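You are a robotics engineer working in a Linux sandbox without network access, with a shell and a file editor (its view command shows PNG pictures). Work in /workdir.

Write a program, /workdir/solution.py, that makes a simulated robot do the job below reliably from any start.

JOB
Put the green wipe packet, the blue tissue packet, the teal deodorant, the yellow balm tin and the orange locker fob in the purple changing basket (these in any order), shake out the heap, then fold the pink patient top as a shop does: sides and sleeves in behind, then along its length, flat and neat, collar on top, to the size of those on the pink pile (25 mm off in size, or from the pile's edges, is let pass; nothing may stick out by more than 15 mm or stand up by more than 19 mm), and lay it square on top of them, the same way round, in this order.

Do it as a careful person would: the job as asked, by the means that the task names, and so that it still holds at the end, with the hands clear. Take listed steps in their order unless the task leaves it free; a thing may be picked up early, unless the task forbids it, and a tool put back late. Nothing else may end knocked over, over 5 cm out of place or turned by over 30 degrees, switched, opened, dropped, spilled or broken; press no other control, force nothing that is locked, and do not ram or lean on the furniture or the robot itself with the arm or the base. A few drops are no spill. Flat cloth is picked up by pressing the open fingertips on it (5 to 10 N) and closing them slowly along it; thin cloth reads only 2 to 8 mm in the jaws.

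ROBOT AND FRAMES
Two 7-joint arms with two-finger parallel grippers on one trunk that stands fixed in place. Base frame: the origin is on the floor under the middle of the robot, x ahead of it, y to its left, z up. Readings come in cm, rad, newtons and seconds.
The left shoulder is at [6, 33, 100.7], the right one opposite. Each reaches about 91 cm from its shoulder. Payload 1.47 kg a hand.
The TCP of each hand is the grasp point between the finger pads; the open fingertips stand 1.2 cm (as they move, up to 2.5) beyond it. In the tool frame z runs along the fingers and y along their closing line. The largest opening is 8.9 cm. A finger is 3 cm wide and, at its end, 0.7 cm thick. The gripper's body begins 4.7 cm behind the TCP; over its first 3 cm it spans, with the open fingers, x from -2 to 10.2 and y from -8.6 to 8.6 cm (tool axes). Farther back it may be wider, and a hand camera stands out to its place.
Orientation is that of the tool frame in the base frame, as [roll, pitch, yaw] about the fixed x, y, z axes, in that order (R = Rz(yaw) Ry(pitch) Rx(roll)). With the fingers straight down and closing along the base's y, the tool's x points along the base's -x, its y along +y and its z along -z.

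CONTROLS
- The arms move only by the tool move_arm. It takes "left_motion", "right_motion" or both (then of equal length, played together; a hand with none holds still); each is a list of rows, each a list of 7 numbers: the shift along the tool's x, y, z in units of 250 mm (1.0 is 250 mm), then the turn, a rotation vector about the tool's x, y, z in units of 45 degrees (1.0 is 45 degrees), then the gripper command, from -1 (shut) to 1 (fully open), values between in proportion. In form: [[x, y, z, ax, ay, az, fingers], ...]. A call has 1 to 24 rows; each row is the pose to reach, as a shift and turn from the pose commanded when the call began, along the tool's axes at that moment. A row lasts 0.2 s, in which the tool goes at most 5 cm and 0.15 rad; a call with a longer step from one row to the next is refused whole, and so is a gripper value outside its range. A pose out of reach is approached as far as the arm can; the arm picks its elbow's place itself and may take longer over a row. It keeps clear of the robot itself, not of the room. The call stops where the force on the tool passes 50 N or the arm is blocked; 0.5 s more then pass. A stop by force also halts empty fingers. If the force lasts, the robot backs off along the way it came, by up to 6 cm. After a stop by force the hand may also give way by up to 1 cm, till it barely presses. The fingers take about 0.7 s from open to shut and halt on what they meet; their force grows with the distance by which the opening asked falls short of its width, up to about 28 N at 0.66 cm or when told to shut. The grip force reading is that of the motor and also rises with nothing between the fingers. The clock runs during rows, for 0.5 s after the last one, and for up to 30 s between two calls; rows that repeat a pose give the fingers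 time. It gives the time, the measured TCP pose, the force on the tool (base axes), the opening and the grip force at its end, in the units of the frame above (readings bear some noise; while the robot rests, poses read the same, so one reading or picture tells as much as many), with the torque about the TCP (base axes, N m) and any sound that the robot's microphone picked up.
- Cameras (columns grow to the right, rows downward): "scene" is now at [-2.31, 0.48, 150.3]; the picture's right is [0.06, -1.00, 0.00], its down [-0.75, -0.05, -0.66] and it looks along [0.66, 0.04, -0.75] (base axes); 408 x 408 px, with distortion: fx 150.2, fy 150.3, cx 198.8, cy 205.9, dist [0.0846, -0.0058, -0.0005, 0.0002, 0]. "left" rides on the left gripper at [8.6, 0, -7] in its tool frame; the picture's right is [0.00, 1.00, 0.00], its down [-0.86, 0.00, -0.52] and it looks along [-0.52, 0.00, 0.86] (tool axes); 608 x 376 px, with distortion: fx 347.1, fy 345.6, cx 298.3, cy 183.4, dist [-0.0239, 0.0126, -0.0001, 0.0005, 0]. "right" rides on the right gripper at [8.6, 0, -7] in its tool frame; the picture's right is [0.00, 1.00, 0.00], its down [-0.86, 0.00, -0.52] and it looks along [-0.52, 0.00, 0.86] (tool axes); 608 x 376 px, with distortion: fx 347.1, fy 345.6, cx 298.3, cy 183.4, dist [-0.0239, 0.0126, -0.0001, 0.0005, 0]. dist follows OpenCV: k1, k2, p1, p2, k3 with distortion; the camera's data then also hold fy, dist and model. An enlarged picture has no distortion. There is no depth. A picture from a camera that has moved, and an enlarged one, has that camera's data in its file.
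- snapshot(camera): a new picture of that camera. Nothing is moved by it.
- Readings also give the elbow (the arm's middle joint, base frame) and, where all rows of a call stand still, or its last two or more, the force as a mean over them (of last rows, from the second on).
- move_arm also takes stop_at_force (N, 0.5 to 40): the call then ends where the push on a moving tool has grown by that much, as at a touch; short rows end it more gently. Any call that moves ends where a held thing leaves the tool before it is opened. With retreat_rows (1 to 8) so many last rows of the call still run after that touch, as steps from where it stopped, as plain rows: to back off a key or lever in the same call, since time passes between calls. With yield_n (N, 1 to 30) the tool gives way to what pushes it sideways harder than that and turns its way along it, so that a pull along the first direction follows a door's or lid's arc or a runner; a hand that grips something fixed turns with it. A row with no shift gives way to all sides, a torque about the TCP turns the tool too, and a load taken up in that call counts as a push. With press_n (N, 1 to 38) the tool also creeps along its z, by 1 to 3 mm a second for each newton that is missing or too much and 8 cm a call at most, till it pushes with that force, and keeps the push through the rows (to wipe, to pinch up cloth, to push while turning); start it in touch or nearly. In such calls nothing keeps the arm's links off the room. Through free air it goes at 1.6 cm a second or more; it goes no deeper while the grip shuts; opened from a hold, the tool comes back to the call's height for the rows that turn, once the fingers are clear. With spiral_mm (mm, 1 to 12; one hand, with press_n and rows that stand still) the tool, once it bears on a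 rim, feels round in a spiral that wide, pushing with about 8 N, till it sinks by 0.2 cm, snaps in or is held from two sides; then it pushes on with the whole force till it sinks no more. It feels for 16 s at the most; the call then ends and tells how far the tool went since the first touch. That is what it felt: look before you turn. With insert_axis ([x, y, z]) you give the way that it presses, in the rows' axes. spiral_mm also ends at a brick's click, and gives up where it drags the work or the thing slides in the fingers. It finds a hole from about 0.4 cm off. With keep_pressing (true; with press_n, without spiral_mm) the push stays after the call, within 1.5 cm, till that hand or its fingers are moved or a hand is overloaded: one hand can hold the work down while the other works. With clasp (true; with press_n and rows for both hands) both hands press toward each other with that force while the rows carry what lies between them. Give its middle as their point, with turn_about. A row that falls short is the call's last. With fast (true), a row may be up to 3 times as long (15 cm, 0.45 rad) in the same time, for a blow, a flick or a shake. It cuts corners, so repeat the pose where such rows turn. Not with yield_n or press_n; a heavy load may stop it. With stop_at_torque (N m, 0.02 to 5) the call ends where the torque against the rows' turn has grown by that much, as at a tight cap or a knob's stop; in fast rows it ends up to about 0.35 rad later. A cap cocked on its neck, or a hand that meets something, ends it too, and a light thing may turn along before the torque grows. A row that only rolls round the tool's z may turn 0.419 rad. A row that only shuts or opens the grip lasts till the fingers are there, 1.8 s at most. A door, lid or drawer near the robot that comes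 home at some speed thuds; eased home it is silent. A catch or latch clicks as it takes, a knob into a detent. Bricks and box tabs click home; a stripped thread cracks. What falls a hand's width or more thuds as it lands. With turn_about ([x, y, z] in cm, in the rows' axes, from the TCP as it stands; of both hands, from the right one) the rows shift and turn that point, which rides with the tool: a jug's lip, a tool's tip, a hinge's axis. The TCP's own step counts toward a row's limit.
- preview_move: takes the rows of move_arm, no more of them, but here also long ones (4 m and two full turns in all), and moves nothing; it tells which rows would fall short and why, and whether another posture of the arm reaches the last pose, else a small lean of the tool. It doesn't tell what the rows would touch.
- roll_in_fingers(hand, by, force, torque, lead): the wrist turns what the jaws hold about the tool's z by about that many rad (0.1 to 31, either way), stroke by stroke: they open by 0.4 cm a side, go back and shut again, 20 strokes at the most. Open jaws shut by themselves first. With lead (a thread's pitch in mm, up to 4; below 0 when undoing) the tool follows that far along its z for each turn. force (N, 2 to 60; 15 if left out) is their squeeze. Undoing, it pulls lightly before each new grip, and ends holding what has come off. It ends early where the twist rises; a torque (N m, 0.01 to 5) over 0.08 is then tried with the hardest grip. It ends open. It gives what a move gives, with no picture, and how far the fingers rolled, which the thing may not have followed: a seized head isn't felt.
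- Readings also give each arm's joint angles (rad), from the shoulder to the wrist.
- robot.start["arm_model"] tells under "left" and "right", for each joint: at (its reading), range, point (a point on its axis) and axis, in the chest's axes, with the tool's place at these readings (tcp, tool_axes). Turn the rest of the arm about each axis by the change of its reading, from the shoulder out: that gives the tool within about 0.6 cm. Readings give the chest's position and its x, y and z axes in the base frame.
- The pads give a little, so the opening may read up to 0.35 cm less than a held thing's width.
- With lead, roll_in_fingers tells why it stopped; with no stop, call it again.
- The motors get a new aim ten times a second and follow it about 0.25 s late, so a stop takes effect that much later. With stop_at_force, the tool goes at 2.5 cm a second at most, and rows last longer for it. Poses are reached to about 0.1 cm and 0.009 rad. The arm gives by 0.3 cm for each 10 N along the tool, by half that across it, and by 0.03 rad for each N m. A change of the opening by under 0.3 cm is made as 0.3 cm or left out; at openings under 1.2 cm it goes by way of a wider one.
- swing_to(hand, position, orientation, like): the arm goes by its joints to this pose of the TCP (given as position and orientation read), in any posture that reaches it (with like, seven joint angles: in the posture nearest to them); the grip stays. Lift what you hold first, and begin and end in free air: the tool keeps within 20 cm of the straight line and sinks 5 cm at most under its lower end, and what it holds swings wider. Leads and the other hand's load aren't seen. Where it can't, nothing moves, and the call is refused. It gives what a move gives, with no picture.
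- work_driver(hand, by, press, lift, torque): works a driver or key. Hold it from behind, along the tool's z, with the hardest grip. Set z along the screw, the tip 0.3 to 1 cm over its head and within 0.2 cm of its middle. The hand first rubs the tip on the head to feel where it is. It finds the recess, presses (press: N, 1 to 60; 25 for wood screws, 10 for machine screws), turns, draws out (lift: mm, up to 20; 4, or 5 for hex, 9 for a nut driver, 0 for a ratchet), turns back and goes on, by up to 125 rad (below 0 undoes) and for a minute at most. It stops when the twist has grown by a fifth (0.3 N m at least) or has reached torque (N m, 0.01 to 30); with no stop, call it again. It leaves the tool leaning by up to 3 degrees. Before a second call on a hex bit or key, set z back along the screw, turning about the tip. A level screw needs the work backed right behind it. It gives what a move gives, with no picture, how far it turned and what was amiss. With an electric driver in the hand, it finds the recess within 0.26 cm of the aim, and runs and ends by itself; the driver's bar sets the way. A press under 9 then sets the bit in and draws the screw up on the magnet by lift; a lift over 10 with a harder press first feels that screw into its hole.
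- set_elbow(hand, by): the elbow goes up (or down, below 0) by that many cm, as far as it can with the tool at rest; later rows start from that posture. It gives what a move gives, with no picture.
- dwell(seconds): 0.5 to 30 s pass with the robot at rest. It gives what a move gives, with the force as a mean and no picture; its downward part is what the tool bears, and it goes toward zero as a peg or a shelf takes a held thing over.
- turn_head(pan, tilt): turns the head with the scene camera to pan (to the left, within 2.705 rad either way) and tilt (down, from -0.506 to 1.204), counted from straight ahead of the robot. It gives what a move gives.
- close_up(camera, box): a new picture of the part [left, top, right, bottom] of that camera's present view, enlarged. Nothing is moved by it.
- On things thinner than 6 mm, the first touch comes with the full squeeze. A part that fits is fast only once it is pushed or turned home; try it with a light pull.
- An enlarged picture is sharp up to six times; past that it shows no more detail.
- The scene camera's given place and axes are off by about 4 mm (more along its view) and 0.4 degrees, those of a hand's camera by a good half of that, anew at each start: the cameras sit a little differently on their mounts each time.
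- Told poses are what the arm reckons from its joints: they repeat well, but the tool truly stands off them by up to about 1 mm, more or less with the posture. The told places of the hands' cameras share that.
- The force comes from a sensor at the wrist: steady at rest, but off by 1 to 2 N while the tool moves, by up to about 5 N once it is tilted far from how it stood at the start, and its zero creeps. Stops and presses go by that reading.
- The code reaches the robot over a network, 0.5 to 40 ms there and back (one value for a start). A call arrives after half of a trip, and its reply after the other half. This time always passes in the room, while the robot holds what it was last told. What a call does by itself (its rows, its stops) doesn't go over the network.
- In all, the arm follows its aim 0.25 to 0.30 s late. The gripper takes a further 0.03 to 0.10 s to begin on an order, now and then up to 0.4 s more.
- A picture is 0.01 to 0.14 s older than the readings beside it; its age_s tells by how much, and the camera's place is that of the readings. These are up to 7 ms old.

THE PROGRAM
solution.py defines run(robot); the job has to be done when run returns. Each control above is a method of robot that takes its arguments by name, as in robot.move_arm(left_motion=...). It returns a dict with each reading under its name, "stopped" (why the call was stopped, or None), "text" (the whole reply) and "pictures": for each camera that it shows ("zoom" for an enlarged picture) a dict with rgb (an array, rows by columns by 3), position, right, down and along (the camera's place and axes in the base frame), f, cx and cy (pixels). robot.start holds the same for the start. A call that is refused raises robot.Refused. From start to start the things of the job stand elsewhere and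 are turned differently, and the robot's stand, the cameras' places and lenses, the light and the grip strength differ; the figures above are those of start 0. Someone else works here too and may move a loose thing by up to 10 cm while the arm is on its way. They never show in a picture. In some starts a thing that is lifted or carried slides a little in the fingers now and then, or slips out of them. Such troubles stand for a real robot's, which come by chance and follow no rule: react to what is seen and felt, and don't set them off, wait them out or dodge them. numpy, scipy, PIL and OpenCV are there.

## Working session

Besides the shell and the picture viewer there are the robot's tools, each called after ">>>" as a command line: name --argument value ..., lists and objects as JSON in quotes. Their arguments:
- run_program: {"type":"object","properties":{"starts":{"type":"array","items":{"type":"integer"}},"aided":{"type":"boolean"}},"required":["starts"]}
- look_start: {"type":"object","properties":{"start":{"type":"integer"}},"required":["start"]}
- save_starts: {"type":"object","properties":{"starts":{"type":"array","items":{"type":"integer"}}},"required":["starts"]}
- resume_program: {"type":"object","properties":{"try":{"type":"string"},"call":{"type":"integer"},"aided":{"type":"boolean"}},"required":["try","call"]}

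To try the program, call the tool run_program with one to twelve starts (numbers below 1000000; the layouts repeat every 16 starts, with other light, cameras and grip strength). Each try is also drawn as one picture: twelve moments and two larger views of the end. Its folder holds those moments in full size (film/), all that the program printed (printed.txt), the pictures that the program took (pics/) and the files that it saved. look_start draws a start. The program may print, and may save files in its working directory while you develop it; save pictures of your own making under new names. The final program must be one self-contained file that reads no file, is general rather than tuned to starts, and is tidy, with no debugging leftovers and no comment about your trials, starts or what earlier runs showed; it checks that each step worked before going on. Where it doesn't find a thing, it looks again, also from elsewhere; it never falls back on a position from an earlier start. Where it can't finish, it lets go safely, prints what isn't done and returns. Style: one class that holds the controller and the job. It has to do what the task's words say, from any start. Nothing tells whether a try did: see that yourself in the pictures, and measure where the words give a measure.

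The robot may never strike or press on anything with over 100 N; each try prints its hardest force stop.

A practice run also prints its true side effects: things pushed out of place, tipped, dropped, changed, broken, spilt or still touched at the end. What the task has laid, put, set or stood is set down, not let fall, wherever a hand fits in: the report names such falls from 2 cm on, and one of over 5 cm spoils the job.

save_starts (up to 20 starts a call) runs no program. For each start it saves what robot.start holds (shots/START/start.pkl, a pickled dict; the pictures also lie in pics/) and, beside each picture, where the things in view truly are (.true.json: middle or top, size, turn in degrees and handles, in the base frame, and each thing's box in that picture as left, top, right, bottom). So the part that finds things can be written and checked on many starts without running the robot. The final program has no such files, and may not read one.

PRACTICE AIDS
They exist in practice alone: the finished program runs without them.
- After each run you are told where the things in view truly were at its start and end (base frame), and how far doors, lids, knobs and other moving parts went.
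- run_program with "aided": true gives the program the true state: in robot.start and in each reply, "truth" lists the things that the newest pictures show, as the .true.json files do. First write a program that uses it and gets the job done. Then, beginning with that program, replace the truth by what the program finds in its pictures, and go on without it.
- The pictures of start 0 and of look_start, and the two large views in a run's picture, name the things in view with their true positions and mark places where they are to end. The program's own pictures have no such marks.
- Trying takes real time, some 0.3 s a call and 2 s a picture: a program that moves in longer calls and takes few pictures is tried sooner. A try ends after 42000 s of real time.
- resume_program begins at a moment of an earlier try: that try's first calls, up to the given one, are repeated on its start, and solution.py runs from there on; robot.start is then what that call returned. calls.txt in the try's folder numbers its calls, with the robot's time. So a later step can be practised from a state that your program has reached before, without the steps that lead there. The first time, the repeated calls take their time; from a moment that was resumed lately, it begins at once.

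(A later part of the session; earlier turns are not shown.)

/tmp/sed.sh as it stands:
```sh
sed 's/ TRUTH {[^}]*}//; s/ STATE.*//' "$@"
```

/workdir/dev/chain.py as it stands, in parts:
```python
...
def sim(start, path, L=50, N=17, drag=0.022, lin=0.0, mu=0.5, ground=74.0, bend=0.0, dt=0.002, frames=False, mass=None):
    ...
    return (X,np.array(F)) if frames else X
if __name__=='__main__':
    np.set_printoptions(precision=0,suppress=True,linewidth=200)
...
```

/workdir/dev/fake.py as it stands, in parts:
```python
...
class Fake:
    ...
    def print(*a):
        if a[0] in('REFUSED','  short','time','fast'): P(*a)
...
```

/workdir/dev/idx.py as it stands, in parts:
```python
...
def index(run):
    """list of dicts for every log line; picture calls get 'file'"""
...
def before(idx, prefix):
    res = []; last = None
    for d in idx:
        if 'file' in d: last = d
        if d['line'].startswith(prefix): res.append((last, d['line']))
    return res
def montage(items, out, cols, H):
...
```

```bash
cd /workdir/dev; cat > lv.py <<'E'
import sys; sys.path.insert(0,'/workdir/dev')
from idx import *
top=[];bot=[]
for a in sys.argv[1:]:
    run='/workdir/runs/%s_start%s'%tuple(a.split(':')); idx=index(run)
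    h=before(idx,'== lay_out')[0][0]; l=before(idx,'laid out')[0]
    tr=lambda d:d.get('truth')
    print(a,h.get('truth'),'\n    ',l[0].get('truth'))
    top.append((h['file'],a+' #%d'%h['n'])); bot.append((l[0]['file'],l[1][:14]))
montage(top+bot,'/tmp/m.png',len(top),330)
E
python3 lv.py 027:408 027:409 027:410 027:411 027:402 027:400
```

```text
027:408 {'corners': [[64.7, 37.6, 91.3], [60.9, -12.9, 90.3], [65.1, -14.0, 88.6], [67.9, 37.6, 90.5]], 'top_z': 142.5, 'own_corners': [[61.5, 31.9, 137.5], [60.5, -9.6, 135.2], [62.1, -9.4, 90.7], [63.3, 33.9, 91.4]], 'lies_open': 0.12, 'neck': [65.3, 12.4, 78.2]} 
     {'corners': [[100.1, 39.5, 75.1], [49.8, 27.3, 79.0], [49.4, -14.6, 80.4], [97.5, -15.2, 74.9]], 'top_z': 81.4, 'own_corners': [[49.8, 27.3, 79.0], [48.7, -13.2, 78.3], [92.4, -14.6, 74.1], [99.4, 38.8, 74.8]], 'lies_open': 0.7, 'neck': [89.3, 7.2, 74.2]}
027:409 {'corners': [[67.9, 38.7, 89.4], [62.3, 38.5, 92.0], [61.9, -10.5, 138.4], [68.4, -11.0, 88.2]], 'top_z': 143.0, 'own_corners': [[62.6, 32.4, 137.7], [62.9, -10.6, 137.5], [63.2, -10.1, 86.8], [62.9, 33.0, 92.6]], 'lies_open': 0.11, 'neck': [65.4, 17.2, 77.8]} 
     {'corners': [[98.1, 40.4, 75.6], [50.4, 27.3, 79.2], [51.1, -17.4, 78.5], [104.0, -12.9, 75.0]], 'top_z': 81.0, 'own_corners': [[50.7, 27.0, 78.2], [51.1, -17.4, 78.5], [103.0, -10.5, 74.1], [96.8, 39.3, 74.8]], 'lies_open': 0.68, 'neck': [84.9, 14.2, 74.2]}
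027:410 {'corners': [[68.7, 45.6, 88.2], [63.2, 46.4, 90.0], [60.7, -1.9, 138.5], [68.2, -4.8, 90.6]], 'top_z': 141.6, 'own_corners': [[61.2, 40.8, 138.1], [62.8, -3.1, 137.7], [62.9, -1.4, 88.1], [62.8, 42.9, 90.8]], 'lies_open': 0.1, 'neck': [65.1, 21.3, 77.0]} 
     {'corners': [[97.9, 48.7, 74.9], [49.4, 36.0, 80.9], [51.7, -9.1, 79.4], [103.7, -8.0, 74.2]], 'top_z': 81.3, 'own_corners': [[49.9, 35.6, 79.5], [51.7, -9.1, 79.4], [104.3, -5.5, 74.6], [96.3, 48.5, 74.8]], 'lies_open': 0.7, 'neck': [86.6, 18.7, 74.2]}
027:411 {'corners': [[67.2, 42.0, 89.5], [63.2, 42.2, 91.5], [60.9, -7.1, 89.6], [70.8, -7.8, 88.7]], 'top_z': 142.7, 'own_corners': [[60.8, 36.8, 137.5], [60.9, -4.3, 137.2], [63.6, -7.0, 88.3], [62.9, 36.0, 93.5]], 'lies_open': 0.1, 'neck': [65.3, 18.5, 78.8]} 
     {'corners': [[100.9, 41.0, 74.4], [48.6, 33.5, 80.5], [49.8, -9.8, 78.9], [100.7, -13.9, 75.0]], 'top_z': 81.6, 'own_corners': [[49.3, 33.9, 79.3], [49.3, -8.6, 78.5], [102.0, -11.4, 74.1], [94.6, 40.4, 74.6]], 'lies_open': 0.71, 'neck': [89.7, 16.2, 74.2]}
027:402 {'corners': [[68.0, 40.9, 93.4], [61.9, 43.3, 96.5], [63.3, -8.2, 95.4], [67.4, -8.2, 94.4]], 'top_z': 143.1, 'own_corners': [[62.0, 36.6, 138.6], [63.1, -3.8, 137.1], [62.4, -4.7, 94.3], [62.3, 39.9, 95.0]], 'lies_open': 0.11, 'neck': [65.7, 17.8, 82.9]} 
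     {'corners': [[98.1, 42.9, 74.9], [48.9, 31.0, 80.3], [50.1, -11.9, 77.7], [100.7, -14.4, 74.8]], 'top_z': 81.7, 'own_corners': [[50.9, 30.7, 79.1], [51.3, -11.4, 77.9], [100.1, -10.9, 74.1], [96.5, 40.3, 74.3]], 'lies_open': 0.79, 'neck': [109.2, 14.3, 74.2]}
027:400 {'corners': [[70.4, 32.3, 95.5], [59.4, 30.6, 138.1], [62.5, -14.3, 99.1], [69.8, -14.9, 100.8]], 'top_z': 143.5, 'own_corners': [[61.9, 30.0, 138.0], [61.7, -10.3, 138.6], [63.1, -14.7, 100.2], [63.7, 30.2, 96.4]], 'lies_open': 0.12, 'neck': [66.6, 5.1, 85.1]} 
     {'corners': [[99.9, 32.9, 74.8], [48.4, 24.2, 80.4], [50.6, -17.6, 80.1], [104.4, -15.9, 74.4]], 'top_z': 81.8, 'own_corners': [[50.3, 23.9, 78.9], [50.6, -17.6, 80.1], [101.6, -16.0, 75.2], [95.4, 30.4, 74.6]], 'lies_open': 0.77, 'neck': [109.9, 3.0, 74.2]}
```

View /tmp/m.png

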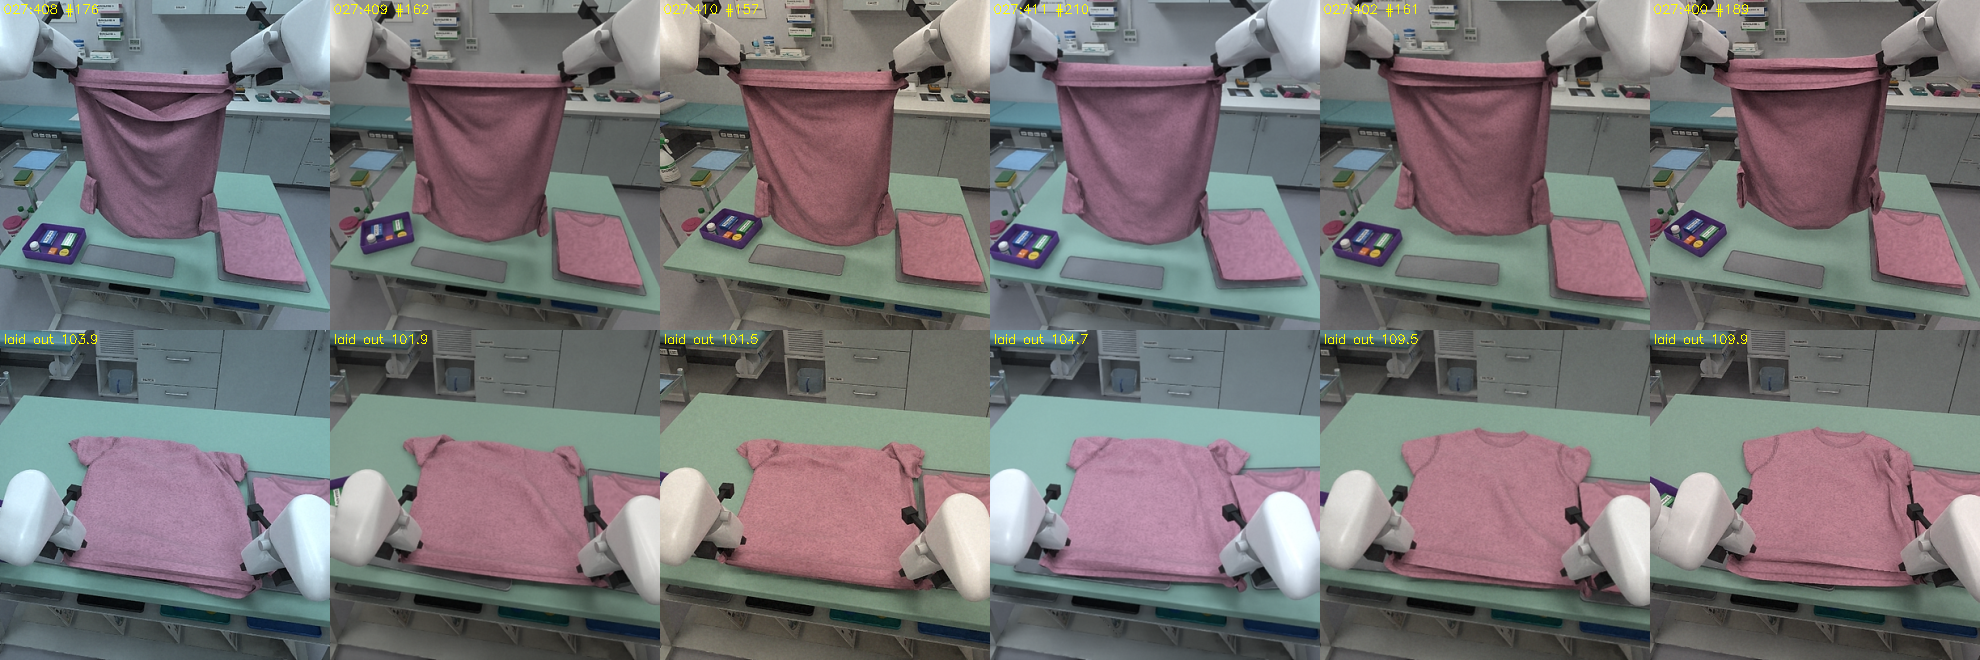

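```bash
cd /workdir/dev; cat > fl3.py <<'E'
from chain import *
np.set_printoptions(precision=0,suppress=True,linewidth=200)
F=np.array([(62, 139), (74, 139), (62, 138), (53, 137), (52, 137), (53, 139), (65, 134), (76, 128), (75, 139), (80, 130),(83, 117), (81, 104), (72, 96), (63, 86)],float)
def test(F,Ls=(54,57,60,63,66)):
    out=[]
    for L in Ls:
        P=np.vstack([F[1:],np.repeat(F[-1:],2,0),np.linspace(F[-1],(53,82),5)[1:]])+(2,-1.3)
        dr=[0.012,0.018,0.026,0.04]
        X=sim([F[0]+(2,-1.3)]*4,[P]*4,L=L,N=18,drag=dr,bend=8)
        out.append((X[:,-1,0]-(55+L)).round())
    return np.array(out)
if __name__=='__main__':
    print(test(F))
    for dz in (4,7,9):
        G=F.copy(); G[:,1]+=dz*np.clip((F[:,1]-86)/44,0,1); print(dz); print(test(G))
E
time python3 fl3.py; python3 kin.py
```

```text
[[ -2.  -2.  -8. -10.]
 [ -2.  -2.  -9. -21.]
 [ -2.  -3. -22. -35.]
 [ -9. -16. -30. -37.]
 [-24. -31. -46. -53.]]
4
[[ -2.  -2.  -5. -14.]
 [ -2.  -2.  -8. -13.]
 [ -2.  -3. -15. -22.]
 [ -2.  -9. -19. -31.]
 [ -3. -15. -31. -46.]]
7
[[ -2.  -3.  -8. -14.]
 [ -2.  -3.  -7. -21.]
 [ -2.  -3.  -9. -18.]
 [ -2.  -9. -16. -30.]
 [ -2.  -9. -26. -39.]]
9
[[ -3.  -8.  -8. -14.]
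 [ -2.  -3.  -7. -15.]
 [ -2.  -3.  -8. -17.]
 [ -2.  -4. -16. -23.]
 [ -2.  -9. -24. -31.]]
75 [np.float64(72.5), np.float64(78.5), np.float64(83.0), np.float64(86.0), np.float64(87.0), np.float64(85.0), np.float64(80.5), np.float64(70.0), None]
80 [np.float64(72.5), np.float64(78.5), np.float64(83.5), np.float64(87.0), np.float64(88.0), np.float64(87.0), np.float64(83.5), np.float64(74.5), None]
100 [np.float64(68.0), np.float64(75.0), np.float64(81.5), np.float64(86.5), np.float64(89.5), np.float64(90.5), np.float64(89.0), np.float64(84.0), np.float64(75.0)]
120 [np.float64(55.0), np.float64(64.0), np.float64(72.0), np.float64(79.5), np.float64(85.0), np.float64(88.0), np.float64(88.5), np.float64(88.0), np.float64(79.0)]
140 [None, None, np.float64(50.0), np.float64(62.5), np.float64(72.0), np.float64(78.0), np.float64(81.0), np.float64(81.0), np.float64(80.0)]
160 [None, None, None, None, None, np.float64(54.5), np.float64(64.0), np.float64(68.5), np.float64(67.0)]
real	0m15.155s
user	0m15.137s
sys	0m0.021s
```

```bash
cd /workdir/dev; cat > optfling3.py <<'E'
import sys
from chain import *
from fl3 import F, test
seed=int(sys.argv[1]); z0=float(sys.argv[2]); extra=int(sys.argv[3])
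start=np.array([62,z0]); end=np.array([63,86.])
def xmax(z): return 6+np.sqrt(np.maximum(87**2-(z-100.7)**2-30**2,0))
G=F.copy(); G[:,1]+=(z0-139)*np.clip((F[:,1]-86)/44,0,1)
if extra: G=np.insert(G,10,(G[9]+G[10])/2,0)
n=len(G)-1
def fix(P):
    P=P.copy(); prev=np.tile(start,(len(P),1))
    for i in range(n):
        P[:,i,1]=np.clip(P[:,i,1],84,149); P[:,i,0]=np.clip(P[:,i,0],50,xmax(P[:,i,1]))
        d=P[:,i]-prev; m=np.linalg.norm(d,axis=1,keepdims=True); P[:,i]=prev+d*np.minimum(1,13.6/(m+1e-9)); prev=P[:,i]
    return P
mu=G[1:]; sd=np.ones_like(mu)*3; rng=np.random.default_rng(seed); off=np.array([2,-1.3])
for it in range(24):
    B=100; P=fix(mu+sd*rng.standard_normal((B,n,2))); P[0]=fix(mu[None])[0]
    tips=[]
    for L in (57,66):
        Q=np.concatenate([P,P]); Q=Q+rng.standard_normal(Q.shape)*0.4
        X=sim(np.tile(start+off,(2*B,1)),Q+off,L=L,N=16,drag=[0.016]*B+[0.028]*B,bend=8,dt=0.003)
        tips.append(X[:,-1,0].reshape(2,B)-L)
    tip=np.concatenate(tips); sc=np.minimum(tip,62).mean(0)-1.0*np.linalg.norm(P[:,-1]-end,axis=1)-0.04*np.abs(np.diff(P,2,axis=1)).sum((1,2))
    o=np.argsort(-sc)[:14]; mu=P[o].mean(0); sd=0.65*sd+0.35*(P[o].std(0)+0.3)
    if it%6==0 or it==23: print(it,sc[o[0]].round(1),tip[:,o[0]],tip[:,0],flush=True)
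R=np.vstack([start,fix(mu[None])[0]]).round(); print([tuple(r) for r in R.astype(int).tolist()]); print(test(R))
E
(OMP_NUM_THREADS=1 python3 optfling3.py 0 146 0 > /tmp/o0.txt &  OMP_NUM_THREADS=1 python3 optfling3.py 1 146 1 > /tmp/o1.txt; wait); cat /tmp/o0.txt /tmp/o1.txt
```

```text
0 35.3 [50. 46. 48. 28.] [50. 46. 48. 28.]
6 31.1 [44. 41. 45. 37.] [44. 41. 45. 37.]
12 29.9 [45. 41. 45. 39.] [44. 41. 44. 35.]
18 29.6 [46. 43. 48. 38.] [46. 42. 46. 32.]
23 28.6 [46. 43. 45. 33.] [46. 41. 47. 32.]
[(62, 146), (74, 143), (65, 145), (55, 145), (52, 143), (51, 144), (59, 139), (70, 133), (76, 137), (74, 145), (79, 133), (79, 119), (73, 107), (67, 95)]
[[-11. -10. -13. -15.]
 [ -9. -10. -12. -16.]
 [ -7.  -9. -13. -18.]
 [ -6.  -9. -14. -23.]
 [ -6. -11. -15. -30.]]
0 35.2 [48. 43. 47. 35.] [41. 40. 45. 28.]
6 34.1 [45. 42. 47. 38.] [43. 40. 44. 35.]
12 38.0 [49. 44. 47. 34.] [46. 42. 46. 33.]
18 37.5 [49. 44. 49. 41.] [47. 44. 48. 40.]
23 36.8 [47. 45. 49. 40.] [47. 45. 49. 40.]
[(62, 146), (73, 144), (69, 144), (60, 142), (52, 141), (52, 144), (55, 143), (66, 137), (79, 133), (74, 145), (78, 137), (81, 124), (78, 112), (71, 101), (64, 89)]
[[-10. -11. -11. -14.]
 [ -8.  -9. -10. -15.]
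 [ -6.  -8. -11. -15.]
 [ -5.  -8. -11. -18.]
 [ -4.  -9. -14. -29.]]
```

```bash
cd /workdir/dev; python3 stereo.py 027_start400 027_start402 027_start410 027_start415; python3 - <<'E'
import cv2
print(cv2.imread('/tmp/t.png').shape)
E
```

```text
027_start400 med 2.0 p90 2.9 p99 3.8 top 4.8
027_start400 med 1.9 p90 2.8 p99 3.2 top 3.9
027_start400 med 1.7 p90 2.6 p99 3.2 top 4.2
027_start402 med 2.0 p90 2.8 p99 3.5 top 4.5
027_start402 med 1.9 p90 2.6 p99 2.9 top 3.4
027_start402 med 2.0 p90 2.6 p99 2.9 top 3.5
027_start410 med 2.6 p90 4.7 p99 6.7 top 6.2
027_start410 med 1.4 p90 2.6 p99 4.7 top 4.5
027_start410 med 2.0 p90 3.2 p99 4.0 top 4.3
027_start415 med 2.6 p90 3.5 p99 4.4 top 5.6
027_start415 med 2.8 p90 3.7 p99 4.0 top 3.8
027_start415 med 2.6 p90 3.4 p99 3.8 top 3.8
027_start415 med 3.1 p90 5.0 p99 6.7 top 4.4
(1920, 1600, 3)
```

View /tmp/t.png

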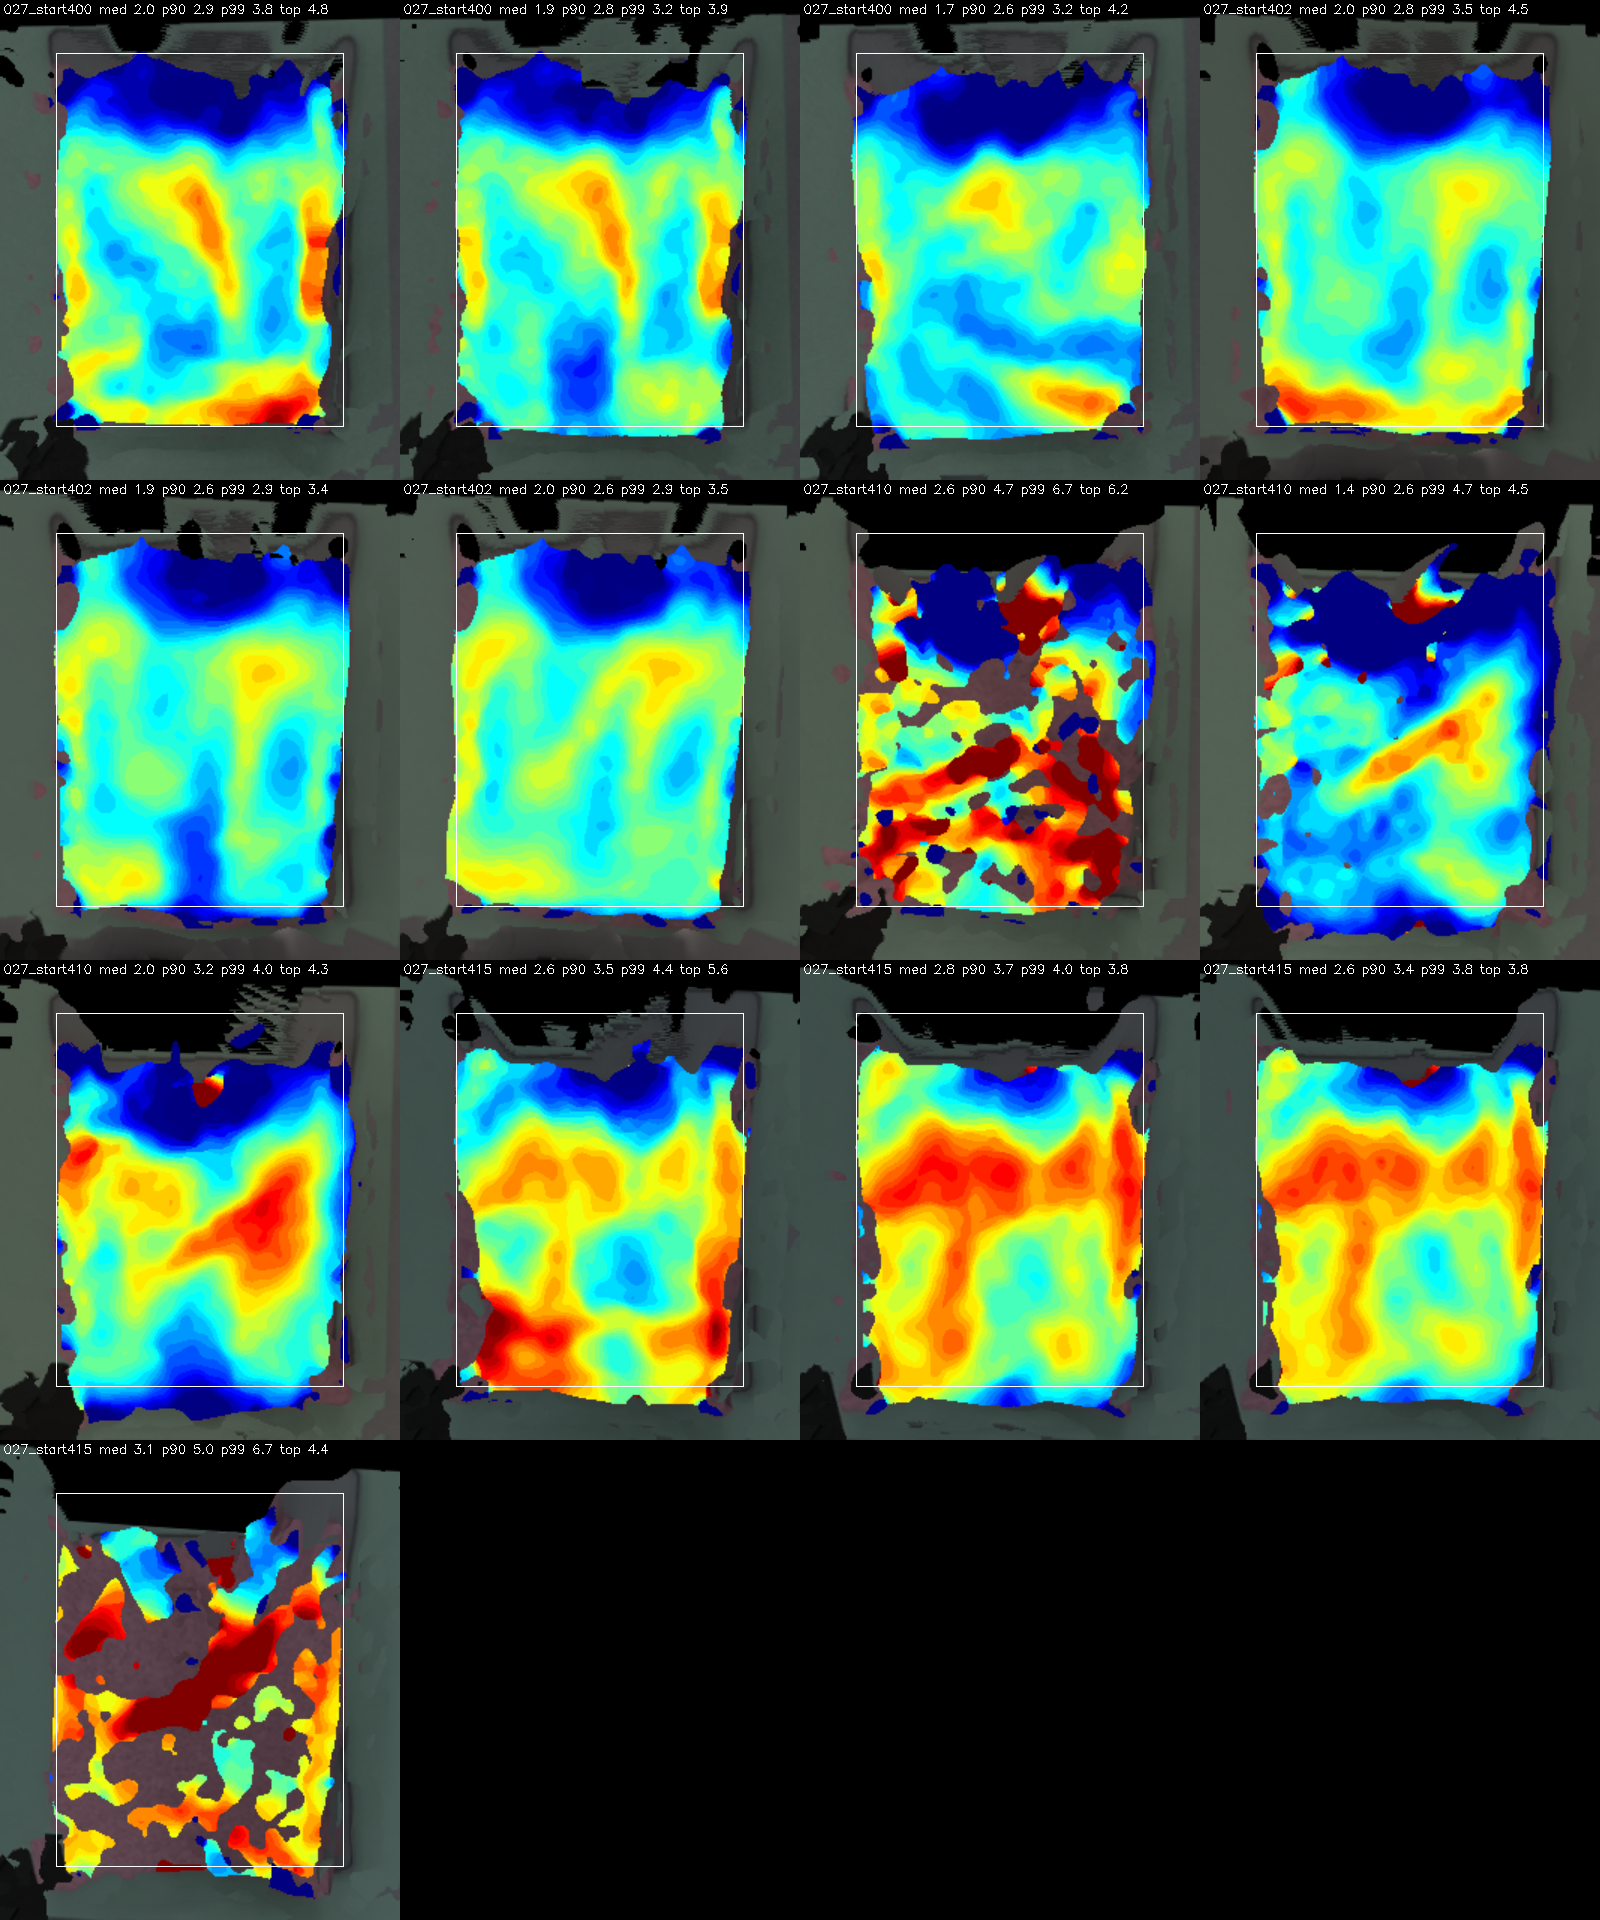

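```bash
cd /workdir; cp solution.py /tmp/sol027.py; printf 'def run(robot):\n    print("time check")\n' > solution.py; head -3 runs/027_start412/calls.txt
```

```text
1 4.0 s swing_to
2 7.4 s swing_to
3 8.5 s turn_head
```

>>> resume_program --try "027_start412" --call 1

```text
start 412: the program ran to its end; ended at 4 s after 0 calls; force stops 0; side effects: none; picture: runs/028_start412/film.png
truly, at the start (base frame, cm): green wipe packet middle [57.3, 32.1, 75.4], turned 0.0 degrees; cubicle basket top [65.9, 52.0, 74.4], turned -114.0 degrees; blue tissue packet middle [57.3, 24.6, 75.5], turned 0.0 degrees; teal deodorant middle [57.2, 17.6, 77.5], turned -90.0 degrees; yellow balm tin middle [57.2, 11.2, 75.5], turned -90.0 degrees; orange locker fob middle [57.2, 4.8, 75.2], turned -90.0 degrees; pink patient top middle [80.2, 14.3, 78.4], its own corners (two of the hem, then the upper outer ends) [[70.8, 13.4, 74.4], [81.2, 16.1, 74.2], [72.1, 1.7, 75.2], [73.3, 20.2, 74.1]], the middle of its top edge [91.1, 11.1, 74.5], 12% lying open; toiletries tray middle [57.2, 18.6, 74.4], turned -90.0 degrees; purple changing basket middle [65.9, 52.0, 76.5], turned -114.0 degrees
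truly, at the end (base frame, cm): green wipe packet middle [57.3, 32.1, 75.4], turned 0.0 degrees; cubicle basket top [65.9, 52.0, 74.4], turned -114.0 degrees; blue tissue packet middle [57.3, 24.6, 75.5], turned 0.0 degrees; teal deodorant middle [57.2, 17.6, 77.5], turned -90.0 degrees; yellow balm tin middle [57.2, 11.2, 75.5], turned -90.0 degrees; orange locker fob middle [57.2, 4.8, 75.2], turned -90.0 degrees; pink patient top middle [80.2, 14.3, 78.4], its own corners (two of the hem, then the upper outer ends) [[70.8, 13.4, 74.4], [81.2, 16.1, 74.2], [72.1, 1.7, 75.2], [73.3, 20.2, 74.1]], the middle of its top edge [91.1, 11.1, 74.5], 12% lying open; purple changing basket middle [65.9, 52.0, 76.5], turned -114.0 degrees
time check
```

```bash
cd /workdir/dev; cp /tmp/sol027.py ../solution.py; cat holds.py; python3 holds.py 027 190 400 401 402 406 407 408
```

```text
import sys; sys.path.insert(0,'/workdir/dev')
from idx import *
import cv2
def holds(run):
    idx=index(run); out=[]; L=R=T=F=None
    for d in idx:
        L=d.get('l',L); R=d.get('r',R); T=d.get('truth',T)
        if 'file' in d: F=d
        if d['line'].startswith('hold '):
            P=dict(zip(('H1','H2','S1','S2','N'),T['own_corners']+[T['neck']]))
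            near=lambda p:' '.join('%s:%d'%(k,v) for v,k in sorted((np.linalg.norm(p-np.array(q)),k) for k,q in P.items())[:2])
            out.append((F,near(L),near(R),d['line']))
    return out
if __name__=='__main__':
    rows=[]; H=int(sys.argv[2])
    for s in sys.argv[3:]:
        ims=[]
        for F,l,r,line in holds(f'/workdir/runs/{sys.argv[1]}_start{s}')[:7]:
            im=cv2.resize(cv2.imread(F['file']),(H,H),interpolation=cv2.INTER_AREA); w=line.split()
            for k,t in enumerate((f"{s} #{F['n']} {w[1]} sp {w[2]} ev {w[3]}",l+' | '+r)): cv2.rectangle(im,(0,k*15),(H,k*15+15),(0,0,0),-1); cv2.putText(im,t,(3,12+k*15),0,0.42,(0,255,255),1)
            ims.append(im)
        rows.append(np.hstack(ims))
    W=max(r.shape[1] for r in rows); cv2.imwrite('/tmp/m.png',np.vstack([np.pad(r,((0,0),(0,W-r.shape[1]),(0,0))) for r in rows]))
```

View /tmp/m.png

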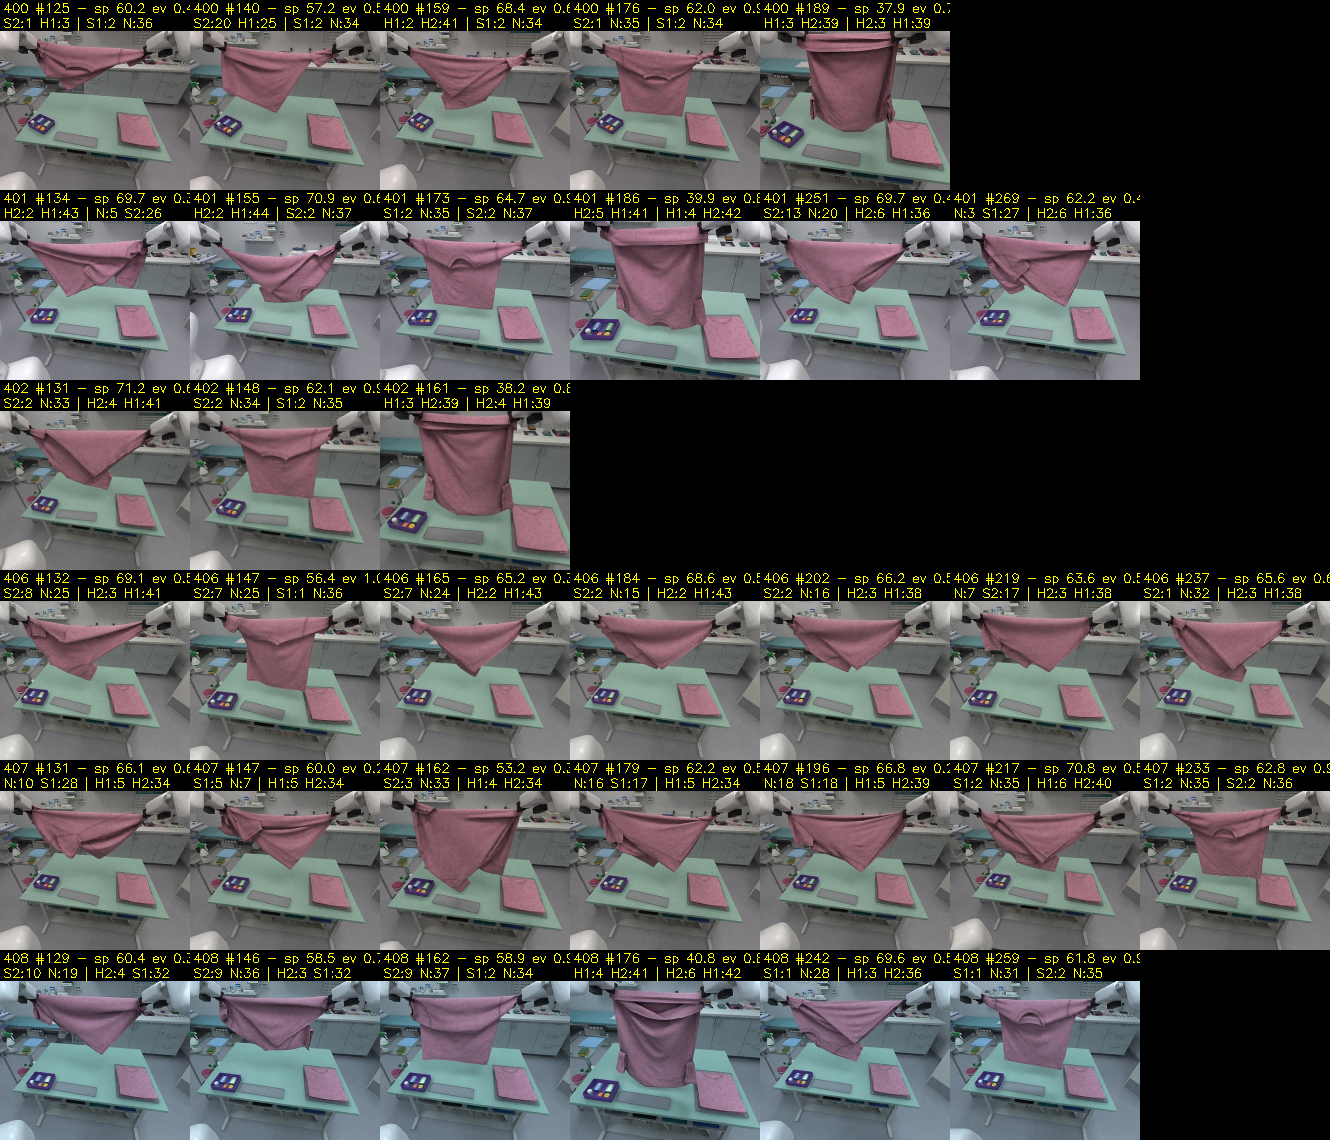

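```bash
cd /workdir/dev; python3 holds.py 027 230 409 410 411 414 415; for s in 400 401 402 406 407 408 409 410 411 414 415; do echo "$s: $(sh /tmp/sed.sh ../runs/027_start$s/log.txt | grep -E '^(== (hang|take_sleeve|flip|lay_out)|notch|hold -)' | awk '/^== hang/{printf "HANG@%d ",$7} /^== flip/{printf "FLIP "} /^== lay_out/{printf "LAY@%d ",$7} /^notch/{printf "n%.0f ",$3} /^hold/{printf "[%s,%s,%s,%s] ",$3,$4,$5,$6}')"; done
```

```text
400: HANG@135 HANG@160 [60.2,0.46,63.5,25.0] n13 [57.2,0.56,48.5,41.5] n28 [68.4,0.63,45.0,42.5] n22 [62.0,0.99,45.5,45.0] FLIP [37.9,0.72,47.0,53.0] LAY@323 
401: HANG@154 HANG@180 [69.7,0.33,62.5,38.5] n26 [70.9,0.63,55.0,43.5] n17 [64.7,0.98,46.5,46.5] FLIP [39.9,0.85,50.0,56.0] LAY@331 HANG@414 HANG@439 [69.7,0.4,55.5,43.5] n16 [62.2,0.47,58.5,42.5] n23 
402: HANG@134 HANG@156 [71.2,0.65,52.0,39.5] n22 [62.1,0.99,46.5,46.0] FLIP [38.2,0.81,51.5,56.0] LAY@268 
406: HANG@130 HANG@151 [69.1,0.55,50.0,41.0] n18 [56.4,1.0,42.5,47.5] n42 [65.2,0.38,44.0,37.0] n10 HANG@261 [68.6,0.53,66.5,30.5] n9 HANG@303 [66.2,0.56,62.0,33.0] n9 HANG@338 [63.6,0.56,62.0,32.0] n20 [65.6,0.66,50.5,41.5] n22 
407: HANG@138 HANG@163 [66.1,0.68,65.5,31.0] n11 [60.0,0.29,59.5,38.0] n14 [53.2,0.39,53.0,59.5] n41 [62.2,0.53,58.5,40.0] HANG@305 [66.8,0.27,65.5,41.0] n22 [70.8,0.59,55.5,41.5] n18 [62.8,0.97,46.0,46.0] FLIP 
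408: HANG@133 HANG@154 [60.4,0.33,60.0,33.5] n12 [58.5,0.75,57.5,32.5] n21 [58.9,0.97,50.0,43.5] FLIP [40.8,0.81,49.5,61.0] LAY@286 HANG@374 HANG@400 [69.6,0.56,49.0,41.5] n21 [61.8,0.98,45.0,48.0] FLIP 
409: HANG@130 HANG@155 [65.9,0.67,60.5,32.0] n20 [64.5,0.99,46.0,45.0] FLIP [40.5,0.85,50.5,62.0] LAY@267 HANG@348 HANG@372 [68.7,0.56,63.0,36.0] n19 [67.8,0.51,70.5,29.5] n12 
410: HANG@159 HANG@185 [61.8,0.96,48.0,45.0] FLIP [40.7,0.8,51.0,61.5] LAY@260 HANG@294 HANG@319 [68.9,0.68,52.5,41.0] n22 [65.1,0.97,45.5,47.0] FLIP [38.3,0.85,48.0,55.0] LAY@427 
411: HANG@136 HANG@163 [60.8,0.38,101.0,21.5] n10 HANG@198 [60.8,0.38,101.0,21.5] n10 HANG@244 [58.9,0.47,44.0,34.0] n16 [65.2,0.67,42.5,41.0] n24 [62.3,0.99,45.0,45.0] FLIP [39.6,0.79,48.0,60.0] LAY@390 HANG@475 HANG@499 [59.6,0.35,62.5,26.0] n12 [50.6,0.74,42.5,43.5] n26 HANG@570 
414: HANG@137 HANG@164 [65.3,0.55,63.5,31.0] n10 HANG@198 [66.2,0.57,66.0,31.0] n11 [53.7,0.31,58.5,52.5] n40 HANG@285 HANG@306 HANG@327 HANG@355 [57.8,0.47,50.5,33.5] n14 [59.3,0.66,42.5,43.0] n20 
415: HANG@147 HANG@173 [60.9,0.61,62.5,31.0] n20 [65.1,0.43,64.5,30.0] n9 HANG@244 [71.6,0.66,52.5,38.5] n22 [62.4,0.98,45.5,44.5] FLIP [38.7,0.94,48.5,53.0] LAY@356 
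```

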